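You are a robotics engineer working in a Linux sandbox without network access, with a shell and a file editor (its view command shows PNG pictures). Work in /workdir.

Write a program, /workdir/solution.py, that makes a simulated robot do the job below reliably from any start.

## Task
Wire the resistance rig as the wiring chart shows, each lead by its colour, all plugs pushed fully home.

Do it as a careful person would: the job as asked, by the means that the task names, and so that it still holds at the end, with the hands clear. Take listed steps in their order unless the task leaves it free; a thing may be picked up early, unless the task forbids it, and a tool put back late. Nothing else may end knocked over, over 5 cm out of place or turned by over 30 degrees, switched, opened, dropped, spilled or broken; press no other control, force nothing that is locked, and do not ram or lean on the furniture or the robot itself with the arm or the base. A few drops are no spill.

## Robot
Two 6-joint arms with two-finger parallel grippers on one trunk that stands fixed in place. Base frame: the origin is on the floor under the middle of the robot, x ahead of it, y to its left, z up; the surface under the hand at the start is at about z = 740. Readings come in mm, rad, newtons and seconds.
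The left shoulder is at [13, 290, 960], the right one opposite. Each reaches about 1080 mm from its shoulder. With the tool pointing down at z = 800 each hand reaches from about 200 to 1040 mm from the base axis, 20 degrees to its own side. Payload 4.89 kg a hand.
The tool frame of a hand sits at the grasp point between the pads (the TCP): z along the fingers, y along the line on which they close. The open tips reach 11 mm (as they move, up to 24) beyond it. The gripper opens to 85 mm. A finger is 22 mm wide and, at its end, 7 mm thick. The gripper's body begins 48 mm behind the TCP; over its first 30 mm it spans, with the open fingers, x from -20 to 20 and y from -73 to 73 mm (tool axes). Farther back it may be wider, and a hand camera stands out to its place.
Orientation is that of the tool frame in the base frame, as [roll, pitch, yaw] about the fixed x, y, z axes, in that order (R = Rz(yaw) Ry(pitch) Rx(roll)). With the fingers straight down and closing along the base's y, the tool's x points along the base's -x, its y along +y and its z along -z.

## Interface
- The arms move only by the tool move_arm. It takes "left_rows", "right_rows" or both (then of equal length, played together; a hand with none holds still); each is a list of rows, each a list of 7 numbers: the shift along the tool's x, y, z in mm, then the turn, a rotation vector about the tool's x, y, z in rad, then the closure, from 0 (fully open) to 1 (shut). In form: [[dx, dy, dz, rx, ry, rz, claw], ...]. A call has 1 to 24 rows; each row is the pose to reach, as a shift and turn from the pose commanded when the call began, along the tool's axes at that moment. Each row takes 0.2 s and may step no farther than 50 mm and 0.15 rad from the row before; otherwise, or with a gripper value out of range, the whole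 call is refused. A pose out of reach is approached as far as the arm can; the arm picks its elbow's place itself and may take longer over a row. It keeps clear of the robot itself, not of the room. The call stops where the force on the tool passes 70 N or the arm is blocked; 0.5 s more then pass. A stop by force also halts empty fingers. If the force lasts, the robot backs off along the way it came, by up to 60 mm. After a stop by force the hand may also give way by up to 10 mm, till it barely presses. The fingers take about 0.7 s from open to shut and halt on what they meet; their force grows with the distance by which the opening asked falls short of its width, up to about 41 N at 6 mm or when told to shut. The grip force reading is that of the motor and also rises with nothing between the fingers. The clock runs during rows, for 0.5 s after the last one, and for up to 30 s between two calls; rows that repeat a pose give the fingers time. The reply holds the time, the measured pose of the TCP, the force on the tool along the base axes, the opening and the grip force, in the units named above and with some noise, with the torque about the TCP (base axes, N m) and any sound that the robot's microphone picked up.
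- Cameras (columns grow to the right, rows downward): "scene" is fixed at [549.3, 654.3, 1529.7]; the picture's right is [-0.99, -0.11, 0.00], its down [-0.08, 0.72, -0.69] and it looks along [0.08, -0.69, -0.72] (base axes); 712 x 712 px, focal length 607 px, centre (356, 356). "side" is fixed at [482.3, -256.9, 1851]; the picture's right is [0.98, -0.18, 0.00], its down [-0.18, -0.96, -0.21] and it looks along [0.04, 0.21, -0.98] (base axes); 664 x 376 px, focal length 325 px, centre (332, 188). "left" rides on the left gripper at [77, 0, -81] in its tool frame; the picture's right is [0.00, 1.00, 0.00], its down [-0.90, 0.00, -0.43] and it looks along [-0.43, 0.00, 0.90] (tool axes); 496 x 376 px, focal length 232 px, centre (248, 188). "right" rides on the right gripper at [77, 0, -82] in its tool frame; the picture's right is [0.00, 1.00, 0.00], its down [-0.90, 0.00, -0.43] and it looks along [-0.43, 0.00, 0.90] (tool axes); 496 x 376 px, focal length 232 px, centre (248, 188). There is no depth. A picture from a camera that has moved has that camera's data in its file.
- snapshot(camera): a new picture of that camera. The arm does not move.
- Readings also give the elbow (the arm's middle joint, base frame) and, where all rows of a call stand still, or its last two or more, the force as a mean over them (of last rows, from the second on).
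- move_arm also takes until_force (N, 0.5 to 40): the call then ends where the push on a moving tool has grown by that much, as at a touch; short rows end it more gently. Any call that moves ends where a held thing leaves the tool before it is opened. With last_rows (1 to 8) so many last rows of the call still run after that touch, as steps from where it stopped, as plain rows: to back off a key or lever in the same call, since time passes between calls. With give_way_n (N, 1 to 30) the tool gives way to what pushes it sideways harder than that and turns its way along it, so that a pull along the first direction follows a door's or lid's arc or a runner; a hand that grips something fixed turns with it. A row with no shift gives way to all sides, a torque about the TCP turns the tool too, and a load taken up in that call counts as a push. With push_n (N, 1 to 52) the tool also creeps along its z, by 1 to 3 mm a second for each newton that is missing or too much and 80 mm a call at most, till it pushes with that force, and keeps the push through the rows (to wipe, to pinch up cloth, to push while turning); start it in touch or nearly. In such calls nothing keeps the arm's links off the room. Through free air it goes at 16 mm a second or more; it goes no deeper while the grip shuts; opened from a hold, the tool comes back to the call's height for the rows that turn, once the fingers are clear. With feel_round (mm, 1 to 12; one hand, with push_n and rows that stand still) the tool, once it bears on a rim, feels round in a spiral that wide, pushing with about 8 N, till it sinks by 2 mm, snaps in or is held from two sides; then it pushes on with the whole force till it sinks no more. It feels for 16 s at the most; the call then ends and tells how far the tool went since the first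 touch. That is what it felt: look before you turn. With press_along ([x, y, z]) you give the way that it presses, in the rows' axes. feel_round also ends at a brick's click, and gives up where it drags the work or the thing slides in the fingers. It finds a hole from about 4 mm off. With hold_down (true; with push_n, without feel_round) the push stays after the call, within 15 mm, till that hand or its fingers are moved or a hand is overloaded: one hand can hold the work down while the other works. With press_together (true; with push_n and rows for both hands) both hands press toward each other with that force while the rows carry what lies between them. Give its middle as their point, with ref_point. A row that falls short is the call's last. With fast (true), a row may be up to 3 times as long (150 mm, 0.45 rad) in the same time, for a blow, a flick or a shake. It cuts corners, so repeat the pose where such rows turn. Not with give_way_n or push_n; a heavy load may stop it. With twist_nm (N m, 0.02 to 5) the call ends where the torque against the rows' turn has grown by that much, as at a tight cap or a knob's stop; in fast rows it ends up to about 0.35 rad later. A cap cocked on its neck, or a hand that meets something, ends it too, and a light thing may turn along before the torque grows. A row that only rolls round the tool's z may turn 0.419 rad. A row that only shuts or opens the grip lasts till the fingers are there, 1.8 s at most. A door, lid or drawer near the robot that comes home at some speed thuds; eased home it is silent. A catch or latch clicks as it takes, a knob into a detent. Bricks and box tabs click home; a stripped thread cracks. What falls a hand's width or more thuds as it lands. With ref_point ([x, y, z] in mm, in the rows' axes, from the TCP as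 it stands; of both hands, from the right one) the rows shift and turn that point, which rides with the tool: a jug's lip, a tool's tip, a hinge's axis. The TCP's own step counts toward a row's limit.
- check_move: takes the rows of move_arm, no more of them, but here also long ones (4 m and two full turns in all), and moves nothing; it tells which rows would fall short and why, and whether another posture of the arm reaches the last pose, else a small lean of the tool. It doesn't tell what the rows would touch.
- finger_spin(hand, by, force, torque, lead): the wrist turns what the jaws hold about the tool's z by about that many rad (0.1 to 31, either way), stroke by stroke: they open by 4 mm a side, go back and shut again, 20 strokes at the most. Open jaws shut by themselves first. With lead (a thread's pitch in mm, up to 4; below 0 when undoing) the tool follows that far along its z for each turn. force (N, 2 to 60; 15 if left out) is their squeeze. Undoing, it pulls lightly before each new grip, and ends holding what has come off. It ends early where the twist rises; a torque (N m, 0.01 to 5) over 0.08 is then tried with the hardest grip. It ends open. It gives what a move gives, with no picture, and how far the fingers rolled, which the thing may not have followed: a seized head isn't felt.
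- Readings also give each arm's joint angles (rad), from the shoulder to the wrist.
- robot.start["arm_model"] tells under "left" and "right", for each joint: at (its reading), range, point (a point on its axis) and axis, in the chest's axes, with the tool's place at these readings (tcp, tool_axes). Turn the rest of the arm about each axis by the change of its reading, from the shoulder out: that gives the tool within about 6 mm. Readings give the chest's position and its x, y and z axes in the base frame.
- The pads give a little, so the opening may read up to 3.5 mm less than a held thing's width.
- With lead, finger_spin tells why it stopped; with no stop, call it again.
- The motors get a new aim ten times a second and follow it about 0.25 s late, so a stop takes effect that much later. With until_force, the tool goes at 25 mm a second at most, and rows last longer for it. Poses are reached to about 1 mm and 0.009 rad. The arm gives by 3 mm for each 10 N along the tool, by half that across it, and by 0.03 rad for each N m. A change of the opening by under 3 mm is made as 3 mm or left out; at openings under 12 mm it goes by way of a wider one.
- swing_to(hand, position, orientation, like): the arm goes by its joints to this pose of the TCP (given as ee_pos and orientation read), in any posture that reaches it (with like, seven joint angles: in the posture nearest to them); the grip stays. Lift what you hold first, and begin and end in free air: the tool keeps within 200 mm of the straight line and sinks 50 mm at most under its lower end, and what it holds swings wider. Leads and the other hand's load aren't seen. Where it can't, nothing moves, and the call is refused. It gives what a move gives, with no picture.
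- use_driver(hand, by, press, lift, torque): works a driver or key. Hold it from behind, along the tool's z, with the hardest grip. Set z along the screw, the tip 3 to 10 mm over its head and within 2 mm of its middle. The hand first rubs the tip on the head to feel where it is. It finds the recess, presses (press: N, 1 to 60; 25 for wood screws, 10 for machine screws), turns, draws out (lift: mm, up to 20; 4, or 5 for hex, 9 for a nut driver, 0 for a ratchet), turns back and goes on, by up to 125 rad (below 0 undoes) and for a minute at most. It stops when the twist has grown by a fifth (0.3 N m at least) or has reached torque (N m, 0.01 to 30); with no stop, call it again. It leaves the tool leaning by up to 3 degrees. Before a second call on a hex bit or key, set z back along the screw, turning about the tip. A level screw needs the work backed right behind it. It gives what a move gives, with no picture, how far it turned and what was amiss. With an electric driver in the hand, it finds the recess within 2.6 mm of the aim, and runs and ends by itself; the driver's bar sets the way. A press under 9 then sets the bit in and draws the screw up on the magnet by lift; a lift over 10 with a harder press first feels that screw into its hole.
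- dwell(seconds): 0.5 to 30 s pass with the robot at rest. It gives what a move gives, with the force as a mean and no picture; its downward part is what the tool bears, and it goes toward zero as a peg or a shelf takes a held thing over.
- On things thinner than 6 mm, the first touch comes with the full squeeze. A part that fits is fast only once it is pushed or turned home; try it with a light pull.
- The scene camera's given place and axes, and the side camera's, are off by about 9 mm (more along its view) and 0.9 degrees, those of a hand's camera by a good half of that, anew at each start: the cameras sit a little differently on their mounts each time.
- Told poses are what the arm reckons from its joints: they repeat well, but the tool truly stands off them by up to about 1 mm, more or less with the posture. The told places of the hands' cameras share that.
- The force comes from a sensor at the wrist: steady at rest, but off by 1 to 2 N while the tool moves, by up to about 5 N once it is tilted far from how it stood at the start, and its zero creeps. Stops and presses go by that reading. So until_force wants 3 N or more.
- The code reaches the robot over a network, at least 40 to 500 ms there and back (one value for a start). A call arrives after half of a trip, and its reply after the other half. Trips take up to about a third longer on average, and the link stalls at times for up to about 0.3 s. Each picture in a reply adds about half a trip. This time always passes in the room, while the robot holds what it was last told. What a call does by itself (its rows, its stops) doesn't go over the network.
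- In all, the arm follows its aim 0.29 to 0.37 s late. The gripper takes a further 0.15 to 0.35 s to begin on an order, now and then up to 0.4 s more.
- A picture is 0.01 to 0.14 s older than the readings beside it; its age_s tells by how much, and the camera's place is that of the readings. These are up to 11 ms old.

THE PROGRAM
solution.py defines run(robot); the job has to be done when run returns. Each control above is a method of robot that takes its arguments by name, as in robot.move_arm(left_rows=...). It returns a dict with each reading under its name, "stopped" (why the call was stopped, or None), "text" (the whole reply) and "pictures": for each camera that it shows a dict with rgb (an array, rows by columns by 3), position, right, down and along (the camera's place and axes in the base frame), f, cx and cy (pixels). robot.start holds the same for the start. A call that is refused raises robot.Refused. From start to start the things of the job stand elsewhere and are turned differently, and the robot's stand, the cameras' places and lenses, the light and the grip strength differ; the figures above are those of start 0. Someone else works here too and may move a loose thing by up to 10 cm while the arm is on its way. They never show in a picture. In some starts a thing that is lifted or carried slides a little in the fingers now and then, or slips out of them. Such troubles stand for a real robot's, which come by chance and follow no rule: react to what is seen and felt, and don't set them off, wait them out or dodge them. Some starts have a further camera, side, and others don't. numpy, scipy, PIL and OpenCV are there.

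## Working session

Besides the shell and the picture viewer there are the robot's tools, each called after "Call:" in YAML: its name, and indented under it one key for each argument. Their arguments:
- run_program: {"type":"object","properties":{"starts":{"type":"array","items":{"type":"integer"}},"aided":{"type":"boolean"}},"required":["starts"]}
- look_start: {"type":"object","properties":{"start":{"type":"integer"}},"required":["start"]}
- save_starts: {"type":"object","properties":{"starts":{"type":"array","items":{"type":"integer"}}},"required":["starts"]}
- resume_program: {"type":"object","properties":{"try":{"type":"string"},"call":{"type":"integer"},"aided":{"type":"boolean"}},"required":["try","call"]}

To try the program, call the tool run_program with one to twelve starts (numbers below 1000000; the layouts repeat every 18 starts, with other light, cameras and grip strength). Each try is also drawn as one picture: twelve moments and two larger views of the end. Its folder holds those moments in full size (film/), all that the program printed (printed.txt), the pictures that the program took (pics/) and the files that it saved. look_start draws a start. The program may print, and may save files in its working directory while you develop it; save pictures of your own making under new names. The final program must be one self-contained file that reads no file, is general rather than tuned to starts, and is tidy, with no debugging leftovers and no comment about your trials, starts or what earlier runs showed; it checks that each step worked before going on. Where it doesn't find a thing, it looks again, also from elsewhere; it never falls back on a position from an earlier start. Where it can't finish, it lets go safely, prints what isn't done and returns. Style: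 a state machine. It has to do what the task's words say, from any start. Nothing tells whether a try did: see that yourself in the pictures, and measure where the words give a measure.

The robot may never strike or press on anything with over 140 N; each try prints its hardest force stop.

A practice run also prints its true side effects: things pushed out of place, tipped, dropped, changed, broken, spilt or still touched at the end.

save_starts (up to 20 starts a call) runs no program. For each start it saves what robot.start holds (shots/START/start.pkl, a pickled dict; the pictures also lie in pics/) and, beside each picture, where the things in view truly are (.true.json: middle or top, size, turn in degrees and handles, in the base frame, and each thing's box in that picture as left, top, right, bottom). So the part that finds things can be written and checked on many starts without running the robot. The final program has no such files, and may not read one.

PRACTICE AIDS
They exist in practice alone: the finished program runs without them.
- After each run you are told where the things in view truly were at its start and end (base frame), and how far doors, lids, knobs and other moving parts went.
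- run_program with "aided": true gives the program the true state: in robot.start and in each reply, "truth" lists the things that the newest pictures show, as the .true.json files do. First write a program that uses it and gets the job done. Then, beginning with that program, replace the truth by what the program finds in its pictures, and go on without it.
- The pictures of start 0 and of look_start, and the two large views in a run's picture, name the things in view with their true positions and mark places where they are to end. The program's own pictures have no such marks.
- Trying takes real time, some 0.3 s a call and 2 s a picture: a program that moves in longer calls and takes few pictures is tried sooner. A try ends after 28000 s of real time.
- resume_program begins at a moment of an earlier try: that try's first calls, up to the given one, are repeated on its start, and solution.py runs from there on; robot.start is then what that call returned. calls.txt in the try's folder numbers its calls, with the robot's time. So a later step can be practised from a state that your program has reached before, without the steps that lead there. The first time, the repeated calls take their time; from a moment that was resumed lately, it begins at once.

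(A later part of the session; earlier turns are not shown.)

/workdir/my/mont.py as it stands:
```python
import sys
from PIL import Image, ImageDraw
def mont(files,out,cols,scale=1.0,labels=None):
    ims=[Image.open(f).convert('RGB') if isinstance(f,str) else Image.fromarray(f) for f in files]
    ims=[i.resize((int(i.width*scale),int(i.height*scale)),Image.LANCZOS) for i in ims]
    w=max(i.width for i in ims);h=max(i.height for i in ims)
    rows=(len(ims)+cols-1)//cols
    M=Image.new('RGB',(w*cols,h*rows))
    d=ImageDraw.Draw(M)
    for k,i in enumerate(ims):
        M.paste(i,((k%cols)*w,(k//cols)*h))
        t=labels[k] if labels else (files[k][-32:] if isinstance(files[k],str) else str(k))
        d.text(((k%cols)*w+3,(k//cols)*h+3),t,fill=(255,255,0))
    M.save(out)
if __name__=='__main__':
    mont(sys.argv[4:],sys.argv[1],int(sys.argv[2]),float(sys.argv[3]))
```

```bash
cd /workdir; grep -v '^   \.' runs/008_start5/log.txt | grep -v '^== \(choose\|inspect\|grasp\|align\|insert\|confirm\)' | cut -c1-200 | tail -n +8 | grep -v loose
```

```text
== read_chart None
== approach ('left', 'yellow', 3)
  misfit 0.002
  hover [718.  247.7 746.9] 0.516 moved [-0.2  0.4  0. ] crowd 0.0 score 0.9830176
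== lay_out ('left', 'yellow', 3)
  spot [-111.   -4.    6.] room 57.0
  held [-1.5 -0.  20. ] 0.149 change [ 1.07  0.49  0.06  0.03 -0.01] misfit 0.002
  entry depth 7.9
  pushed 0.8 True
  standout 3 [1.2 0.3] 0.001
== approach ('right', 'yellow', 4)
  misfit 0.002
  hover [710.5 -66.7 746.9] -0.815 moved [ 1.2 -2.1  0. ] crowd 0.0 score 0.9746916
== carry ('right', 'yellow', 4)
  held [-1.3 -0.  19.6] 0.149 change [-0.28  0.2   0.1   0.02 -0.  ] misfit 0.001
  entry depth 6.7
  pushed 0.5 True
  standout 4 [ 1.2 -0.1] 0.0
== approach ('left', 'red', 2)
  misfit 0.0
  hover [ 667.  -198.   746.9] -0.026 moved [-0.3 -0.4  0. ] crowd 0.0 score 0.9827111
== lay_out ('left', 'red', 2)
  spot [-111.  340.    6.] room 105.0
  held [-1.9 -0.  19.9] 0.146 change [-0.82  0.48  0.1   0.02 -0.  ] misfit 0.002
  entry depth 2.5
TROUBLE insert the pin missed its socket
== recover ('left', 'red', 2)
== approach ('left', 'red', 2)
  misfit 0.001
  hover [684.4 126.5 746.9] -0.363 moved [0.2 0.1 0. ] crowd 0.0 score 0.98384434
== lay_out ('left', 'red', 2)
  spot [-111.  340.    6.] room 106.0
  held [-1.   0.  20.5] 0.152 change [-0.45  0.13  0.18  0.05 -0.  ] misfit 0.001
  entry depth 6.9
  pushed 0.8 True
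  standout 2 [0.4 0.3] 0.002
== approach ('left', 'red', 0)
  misfit 0.0
  hover [680.3 259.9 746.9] 0.578 moved [-0.9  0.6  0. ] crowd 0.0 score 0.95957464
== carry ('left', 'red', 0)
  held [-1.4  0.  20.3] 0.148 change [ 0.08  0.09  0.17  0.05 -0.01] misfit 0.007
  entry depth 8.3
  pushed 1.4 True
  standout 0 [0.3 0.1] 0.003
== approach ('right', 'blue', 8)
  misfit 0.001
  hover [ 708.6 -249.2  746.9] 0.071 moved [-0.7  0.4  0. ] crowd 0.0 score 0.9479819
== lay_out ('right', 'blue', 8)
  spot [-111.  -52.    6.] room 64.0
  held [-1.4  0.  20.1] 0.147 change [-0.42 -0.15  0.17  0.04 -0.  ] misfit 0.001
  entry depth 6.8
  pushed 0.6 True
  standout 8 [0.4 0.1] 0.0
== approach ('right', 'blue', None)
  hover [ 614.4 -193.2  742.4] 0.74 moved [ 0.   0.  -4.5] crowd 0.0 score 0.0
== set_aside ('right', 'blue', None)
  spot [-159.  -68.    6.] room 59.0
== approach ('right', 'blue', 5)
  misfit 0.0
  hover [607.  -94.6 746.9] 0.834 moved [-1.3 -1.   0. ] crowd 0.0 score 0.9605262
== carry ('right', 'blue', 5)
  held [-1.2  0.  19.8] 0.152 change [-0.68  0.02  0.15  0.03 -0.  ] misfit 0.001
  entry depth 7.8
  pushed -0.1 True
  standout 5 [0.8 0.3] 0.001
== approach ('right', 'green', 6)
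  misfit 0.003
  hover [732.5  97.7 746.9] 0.33 moved [-0.7  0.3  0. ] crowd 0.0 score 0.93412375
== lay_out ('right', 'green', 6)
  spot [-111. -340.    6.] room 73.0
  held [-2.   0.  20.2] 0.15 change [-0.73 -0.21  0.21  0.05 -0.  ] misfit 0.002
  entry depth 6.5
  pushed 0.4 True
  standout 6 [-0.2 -0.1] 0.003
== approach ('right', 'green', None)
  hover [ 660.5 -313.6  742.4] -0.53 moved [ 3.8  5.2 -4.5] crowd 0.0 score 0.0
TROUBLE grasp the fingers do not hold the green lead as they should
== recover ('right', 'green', None)
== approach ('right', 'green', 9)
  misfit 0.011
  hover [ 632.3 -306.4  746.9] -0.607 moved [0.  0.2 0. ] crowd 0.0 score 0.9360782
== carry ('right', 'green', 9)
  held [-2.1  0.  20.7] 0.15 change [-0.52  0.21  0.27  0.07  0.  ] misfit 0.018
  entry depth 6.5
  pushed 0.8 True
  standout 9 [0.3 0.3] 0.009
== approach ('right', 'black', None)
  hover [ 655.9 -167.7  742.4] 0.202 moved [-0.1  0.5 -4.5] crowd 0.0 score 0.0
== set_aside ('right', 'black', None)
  spot [-231. -172.    6.] room 56.0
TROUBLE set_aside stopped in row 6 (right hand): the force on the tool changed by as much as was asked; the commanded pose now lies on the row's line, as far along as the tool got
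== recover ('right', 'black', None)
== approach ('right', 'black', 7)
  misfit 0.002
  hover [ 668.5 -180.7  746.9] 0.027 moved [-0.8 -0.   0. ] crowd 0.0 score 0.8954265
== lay_out ('right', 'black', 7)
  spot [-143.  148.    6.] room 57.0
  held [-1.2 -0.  20.4] 0.153 change [ 0.4   0.14  0.19  0.04 -0.  ] misfit 0.006
  entry depth 8.3
  pushed 0.4 True
  standout 7 [0.2 0.1] 0.036
== approach ('left', 'black', 1)
  misfit 0.003
  hover [672.8  71.2 746.9] 0.22 moved [-0.5 -0.1  0. ] crowd 0.0 score 0.8656112
== carry ('left', 'black', 1)
  held [-1.5  0.  19.8] 0.157 change [-0.75  0.25  0.1   0.03 -0.  ] misfit 0.008
  entry depth 6.8
  pushed 0.4 True
  standout 1 [0.  0.3] 0.032
== verify None
== finish None
```

View /workdir/runs/008_start5/film.png

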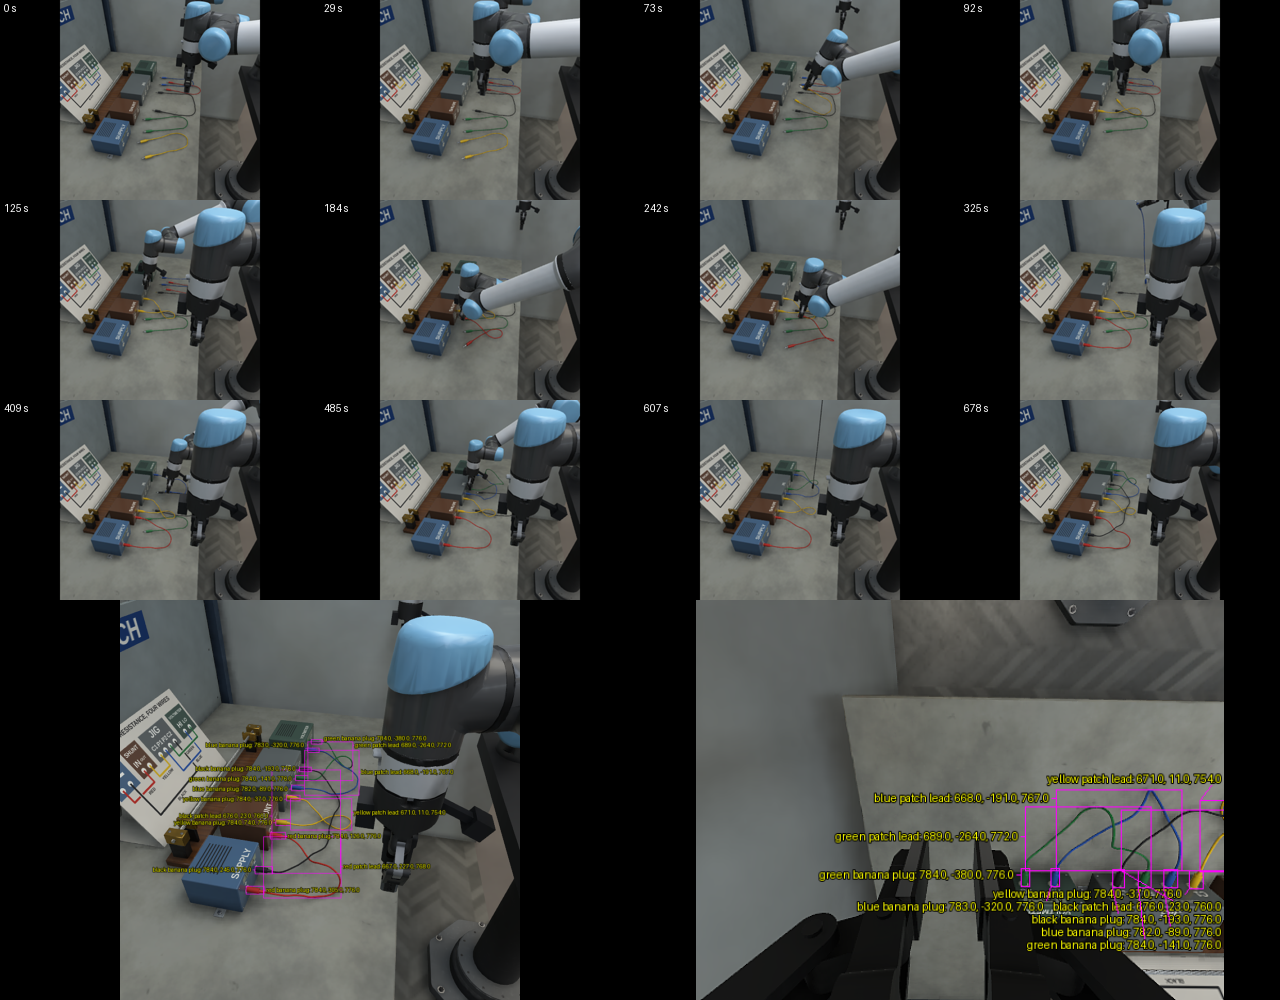

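```bash
cd /workdir; rm -f my/*.png; python3 my/mont.py my/a.png 2 0.62 runs/008_start5/map{02,03,04,05,07,08,10,11,12,13,14,15}.png; grep -n 'loose' runs/008_start5/log.txt | sed -n '7p;10,13p' | cut -c1-250; awk '/== approach .*black., None/{f=1} f{print; n++} n>22{exit}' runs/008_start5/log.txt | cut -c1-150; grep -B5 -A1 'entry depth 2.5' runs/008_start5/log.txt | cut -c1-150
```

```text
229:  loose green [-60. 135.] 0.26 s0.77 c0; green [-86. 219.] 0.39 s0.72 c0; blue [-103.  -99.] 0.65 s0.85 c77; black [ -79. -118.] 0.13 s0.79 c3; black [-98.  60.] -0.13 s0.74 c204;
316:  loose green [ -69. -281.] 2.23 s0.67 c37; black [-97.  59.] 0.00 s0.78 c206; black [ -78. -119.] 0.26 s0.70 c134;
334:  loose green [-162. -269.] -0.65 s0.70 c0; black [ -80. -119.] 0.13 s0.84 c1; black [-97.  59.] 0.00 s0.71 c286;
365:  loose black [-97.  59.] 0.00 s0.71 c301; black [ -79. -119.] 0.13 s0.59 c205;
388:  loose black [-125. -143.] 0.00 s0.84 c0; black [-97.  59.] 0.00 s0.74 c234;
== approach ('right', 'black', None)
   . 544.2 r to 652 -169 851|0.20 0.15 err 0.4 -0.0 0.0|-0.008 -0.002 F 1 0 -0 w 21.6  
   . 544.2 l to 504 442 1080|0.00 0.00 err -0.3 -0.1 0.6|0.004 -0.000 F -0 -1 0 w 21.6  
  hover [ 655.9 -167.7  742.4] 0.202 moved [-0.1  0.5 -4.5] crowd 0.0 score 0.0
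== grasp ('right', 'black', None)
   . 545.6 r to 651 -169 811|0.20 0.15 err 0.8 -0.7 0.7|0.001 -0.002 F 1 0 -0 w 21.6  
   . 548.3 r to 651 -169 766|0.20 0.15 err -0.1 1.0 0.0|0.001 0.005 F 0 -0 -0 w 21.6 {'until_force': 6} 
   . 550.0 r to 651 -169 766|0.20 0.15 err -0.1 0.9 0.3|0.001 0.005 F 0 -0 0 w 2.8  
== set_aside ('right', 'black', None)
  spot [-231. -172.    6.] room 56.0
   . 558.1 r to 518 -210 897|0.00 0.15 err 93.9 29.7 -9.1|0.204 0.012 F 5 -2 -4 w 2.4 {'until_force': 10.0} stopped in row 6 (right hand): the force o
TROUBLE set_aside stopped in row 6 (right hand): the force on the tool changed by as much as was asked; the commanded pose now lies on the row's line,
== recover ('right', 'black', None)
   . 559.2 r to 612 -180 888|0.00 0.16 err 1.3 -0.4 -0.4|-0.002 -0.002 F 4 -2 -2 w 2.8 {'until_force': 10.0} 
   . 564.8 r to 608 -180 766|0.00 0.15 err -1.1 0.7 0.6|0.007 -0.000 F 1 0 2 w 2.8 {'until_force': 6} 
   . 565.7 r to 607 -179 767|0.01 0.15 err -0.1 0.0 0.0|-0.000 0.000 F 1 0 2 w 2.8  
   . 567.4 r to 607 -179 767|0.01 0.15 err 0.0 0.0 -1.2|0.000 0.000 F 1 0 0 w 21.2  
   . 568.9 r to 601 -179 851|0.01 0.15 err 2.3 -0.6 0.3|0.002 0.007 F 8 -1 -4 w 21.2  
== inspect ('right', 'black', None)
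   . 571.2 l to 634 202 1045|0.00 0.00 err 0.1 -0.5 1.2|0.002 -0.002 F -0 0 -0 w 21.6  
   . 571.2 r to 634 -278 1045|0.00 0.00 err -0.5 -0.4 0.3|-0.008 -0.000 F 1 -0 -0 w 21.6  
  loose black [-125. -143.] 0.00 s0.84 c0; black [-97.  59.] 0.00 s0.74 c234;
== choose None
  held [-1.9 -0.  19.9] 0.146 change [-0.82  0.48  0.1   0.02 -0.  ] misfit 0.002
== insert ('left', 'red', 2)
   . 179.5 l to 737 126 811|0.00 0.15 err -0.4 0.2 0.0|0.004 0.002 F -1 -0 0 w 12.8  
   . 181.0 l to 752 126 796|0.00 0.15 err -0.4 0.4 0.2|0.004 0.002 F -0 -0 1 w 12.8  
   . 182.9 l to 766 126 796|0.00 0.15 err -6.5 -0.1 -1.5|-0.001 -0.001 F 0 -2 -1 w 12.8 {'until_force': 7} stopped in row 7 (left hand): the force on 
  entry depth 2.5
   . 184.1 l to 747 126 796|0.00 0.15 err -0.2 0.9 1.7|0.002 0.001 F 1 -1 1 w 12.8  Traceback (most recent call last):
  File "/workdir/my/mont.py", line 16, in <module>
    mont(sys.argv[4:],sys.argv[1],int(sys.argv[2]),float(sys.argv[3]))
    ~~~~^^^^^^^^^^^^^^^^^^^^^^^^^^^^^^^^^^^^^^^^^^^^^^^^^^^^^^^^^^^^^^
  File "/workdir/my/mont.py", line 4, in mont
    ims=[Image.open(f).convert('RGB') if isinstance(f,str) else Image.fromarray(f) for f in files]
         ~~~~~~~~~~^^^
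    fp = builtins.open(filename, "rb")
FileNotFoundError: [Errno 2] No such file or directory: 'runs/008_start5/map15.png'
```

View /workdir/my/a.png

```text
The path /workdir/my/a.png does not exist. Please provide a valid path.
```

```bash
cd /workdir; rm -f my/*.png; python3 my/mont.py my/a.png 2 0.62 runs/008_start5/map{02,03,05,06,07,08,09,10,11,12,13,14}.png
```

```text
(no output)
```

View /workdir/my/a.png

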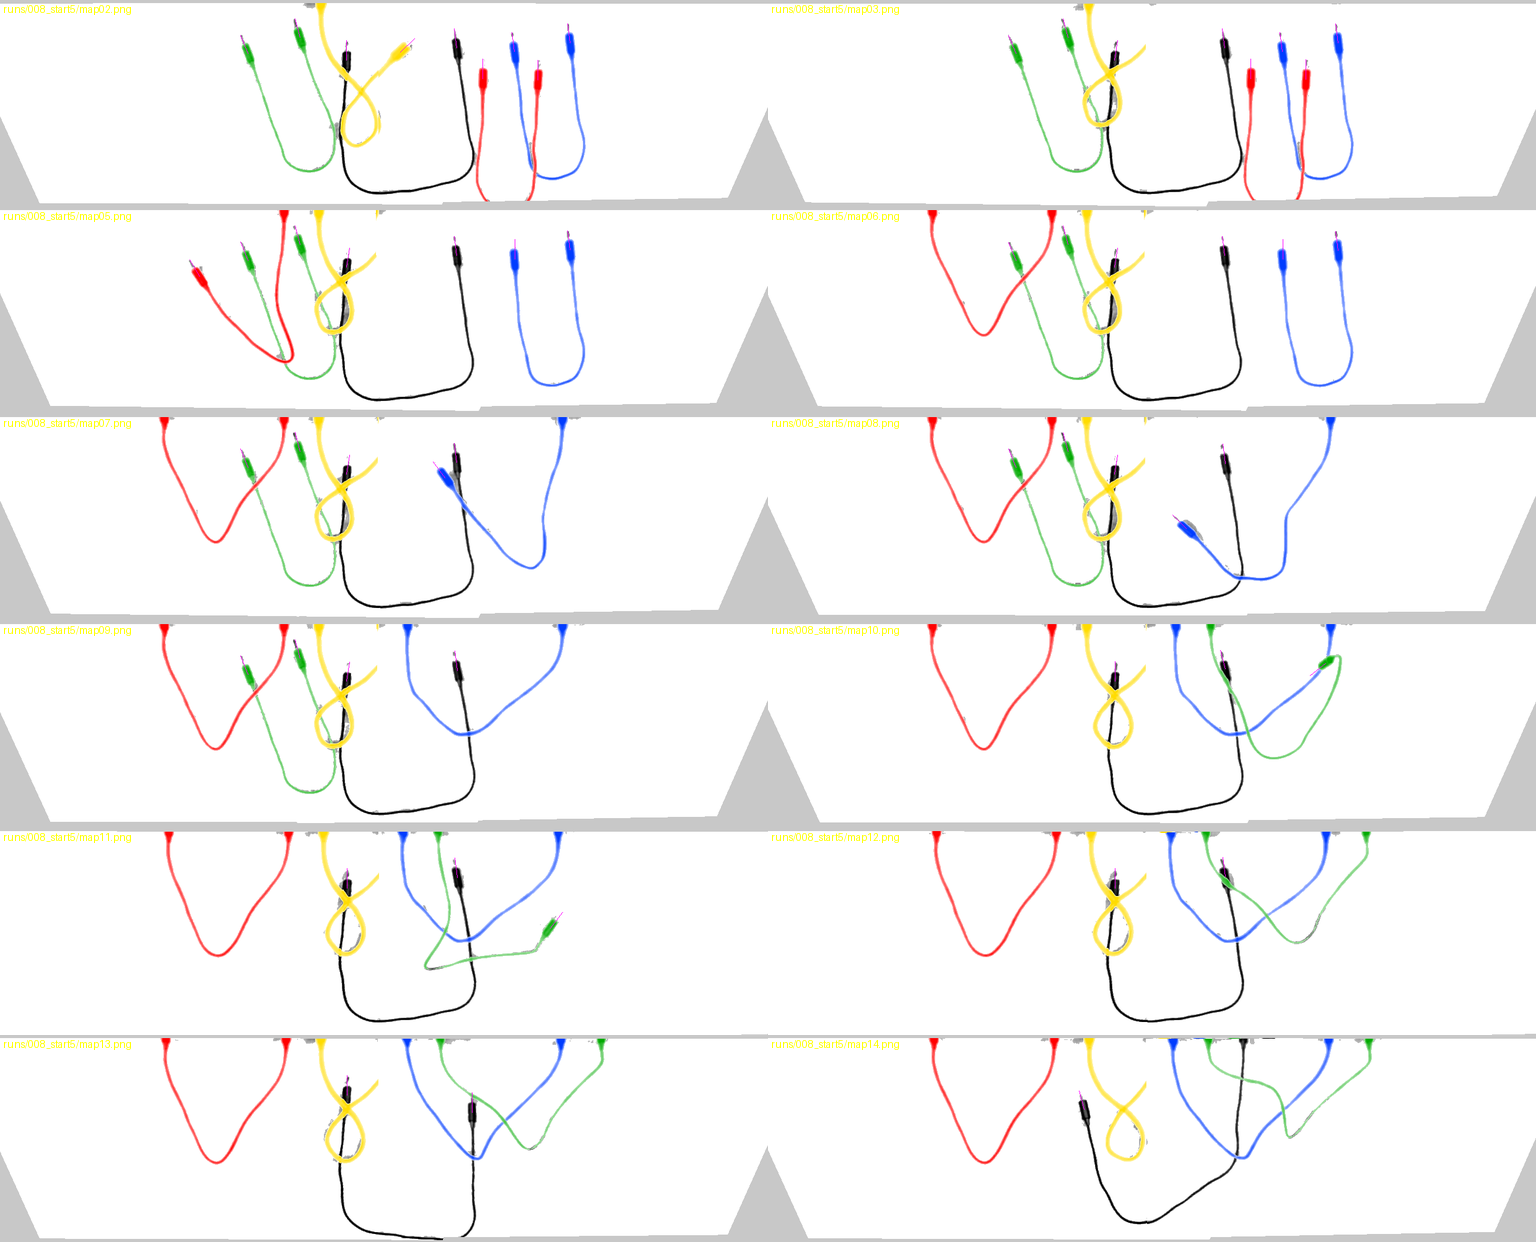

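```bash
cd /workdir; grep -A0 "until_force': 7}" runs/008_start5/log.txt | cut -c1-100; grep "until_force': 24" runs/008_start5/log.txt | cut -c1-130 | head -4;  grep "until_force': 10" runs/008_start5/log.txt | cut -c1-100 | head -12; grep -A12 "== approach ('right', 'green', None" runs/008_start5/log.txt | cut -c1-130; grep '^==' runs/008_start5/log.txt -A1 | grep -v '^--' | awk '/^==/{s=$2} /^   \./{if(p!="")T[p]+=$2-t; t=$2;p=s} END{for(k in T)print k,T[k]}'
```

```text
   . 82.0 l to 767 74 796|0.00 0.15 err -1.1 0.1 0.6|-0.000 0.003 F 2 -1 -0 w 12.8 {'until_force': 7
--
   . 118.0 r to 767 -37 796|0.00 0.15 err -2.3 0.0 -0.7|-0.004 -0.004 F -1 -1 0 w 12.8 {'until_force
--
   . 182.9 l to 766 126 796|0.00 0.15 err -6.5 -0.1 -1.5|-0.001 -0.001 F 0 -2 -1 w 12.8 {'until_forc
--
   . 248.5 l to 767 126 797|0.00 0.15 err -2.1 -0.4 -0.2|0.001 -0.005 F -7 -2 -1 w 12.8 {'until_forc
--
   . 283.2 l to 767 305 797|0.00 0.15 err -0.7 -0.0 -0.3|-0.000 -0.007 F -3 -1 -1 w 12.8 {'until_for
--
   . 343.5 r to 767 -320 797|0.00 0.15 err -2.2 -0.3 -0.6|0.004 -0.004 F -6 1 1 w 12.8 {'until_force
--
   . 415.4 r to 767 -89 796|0.00 0.15 err -1.2 -0.5 -1.5|-0.000 -0.009 F 3 1 -1 w 12.8 {'until_force
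--
   . 482.4 r to 766 -141 797|0.00 0.15 err -2.5 -0.0 -0.5|-0.006 -0.009 F -6 1 2 w 12.8 {'until_forc
--
   . 532.1 r to 766 -380 797|0.00 0.15 err -2.5 0.3 0.2|0.004 -0.007 F -5 -0 0 w 12.8 {'until_force'
--
   . 630.5 r to 767 -193 797|0.00 0.15 err -0.7 0.3 0.1|0.002 0.004 F -2 0 1 w 12.8 {'until_force': 
--
   . 669.1 l to 767 245 796|0.00 0.16 err -2.2 -0.1 -0.3|-0.004 -0.003 F -7 -2 1 w 12.8 {'until_forc
   . 84.7 l to 784 74 796|0.00 0.15 err -7.2 -0.3 0.5|0.001 -0.016 F -23 1 6 w 12.8 {'until_force': 24.0}  heard: snap
   . 121.0 r to 784 -37 796|0.00 0.15 err -7.5 -0.3 -0.7|0.004 -0.009 F -2 -0 0 w 12.8 {'until_force': 24.0} stopped in row 10 (ri
   . 251.0 l to 784 126 797|0.00 0.15 err -7.2 -0.1 -0.4|-0.007 -0.019 F -22 0 1 w 12.8 {'until_force': 24.0}  heard: snap
   . 285.7 l to 784 305 797|0.00 0.15 err -6.6 -0.1 -0.2|-0.001 -0.024 F -26 2 5 w 12.8 {'until_force': 24.0}  heard: snap
   . 62.7 l to 624 246 1255|0.00 1.10 err -0.7 0.7 0.0|0.006 -0.002 F -2 -1 -0 w 12.8 {'until_force'
   . 111.2 r to 651 -37 831|0.00 0.15 err -0.2 0.3 -0.1|-0.002 0.005 F 0 0 -0 w 12.8 {'until_force':
   . 161.0 l to 624 -197 1255|0.00 1.10 err -0.1 0.6 0.4|0.001 -0.004 F -2 -2 1 w 12.8 {'until_force
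   . 187.6 l to 684 127 830|0.00 0.15 err -0.1 -0.6 0.3|0.002 0.000 F -0 -1 0 w 12.8 {'until_force':
   . 229.9 l to 624 127 1255|0.00 1.10 err -0.2 -0.6 0.3|-0.007 -0.002 F -2 -2 0 w 12.8 {'until_forc
   . 276.7 l to 651 305 832|0.00 0.15 err 0.6 0.4 0.5|-0.002 -0.001 F -0 -0 0 w 12.8 {'until_force':
   . 325.0 r to 624 -250 1255|0.00 1.10 err -0.3 -0.2 0.0|-0.007 -0.001 F -1 3 1 w 12.8 {'until_forc
   . 375.8 r to 555 -106 897|0.00 0.15 err -0.5 -0.4 0.5|0.006 -0.002 F 1 -0 -0 w 3.2 {'until_force'
   . 408.8 r to 651 -89 831|0.00 0.15 err 0.6 -0.5 -0.4|-0.002 -0.002 F 0 0 0 w 12.8 {'until_force':
   . 460.0 r to 624 96 1255|0.00 1.10 err -0.8 -2.2 -0.1|-0.009 0.003 F -1 3 0 w 12.8 {'until_force'
   . 525.6 r to 650 -380 832|0.00 0.15 err -0.1 -0.2 0.2|-0.004 0.000 F 1 0 -0 w 12.8 {'until_force'
   . 558.1 r to 518 -210 897|0.00 0.15 err 93.9 29.7 -9.1|0.204 0.012 F 5 -2 -4 w 2.4 {'until_force'
== approach ('right', 'green', None)
   . 494.8 r to 653 -317 851|-0.49 0.15 err 0.8 0.4 -0.7|-0.001 0.002 F 1 0 0 w 21.6  
   . 494.8 l to 504 442 1080|0.00 0.00 err 1.1 1.3 -0.4|-0.006 0.004 F 0 -1 0 w 21.6  
  hover [ 660.5 -313.6  742.4] -0.53 moved [ 3.8  5.2 -4.5] crowd 0.0 score 0.0
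== grasp ('right', 'green', None)
   . 496.0 r to 657 -311 811|-0.53 0.15 err -0.6 -0.1 0.6|0.002 -0.001 F 0 0 -0 w 21.6  
   . 498.5 r to 657 -311 766|-0.53 0.15 err 0.0 0.1 0.5|0.002 -0.001 F 0 0 0 w 21.6 {'until_force': 6} 
   . 500.2 r to 657 -311 766|-0.53 0.15 err -0.1 0.1 0.4|0.002 -0.001 F 0 0 0 w 0.0  
TROUBLE grasp the fingers do not hold the green lead as they should
== recover ('right', 'green', None)
   . 501.1 r to 657 -311 767|-0.53 0.15 err 0.0 0.0 0.0|0.000 0.000 F 0 0 0 w 0.0  
   . 503.0 r to 657 -311 767|-0.53 0.15 err 0.0 0.0 0.0|0.000 0.000 F 0 0 0 w 22.0  
   . 504.5 r to 651 -308 852|-0.53 0.15 err -0.3 0.2 0.9|-0.000 0.000 F 0 0 -0 w 22.0  
insert 140.9
align 19.1
carry 4.4
survey 22
inspect 59.5
read_chart 5
approach 21.2
grasp 377.1
recover 27.3
```

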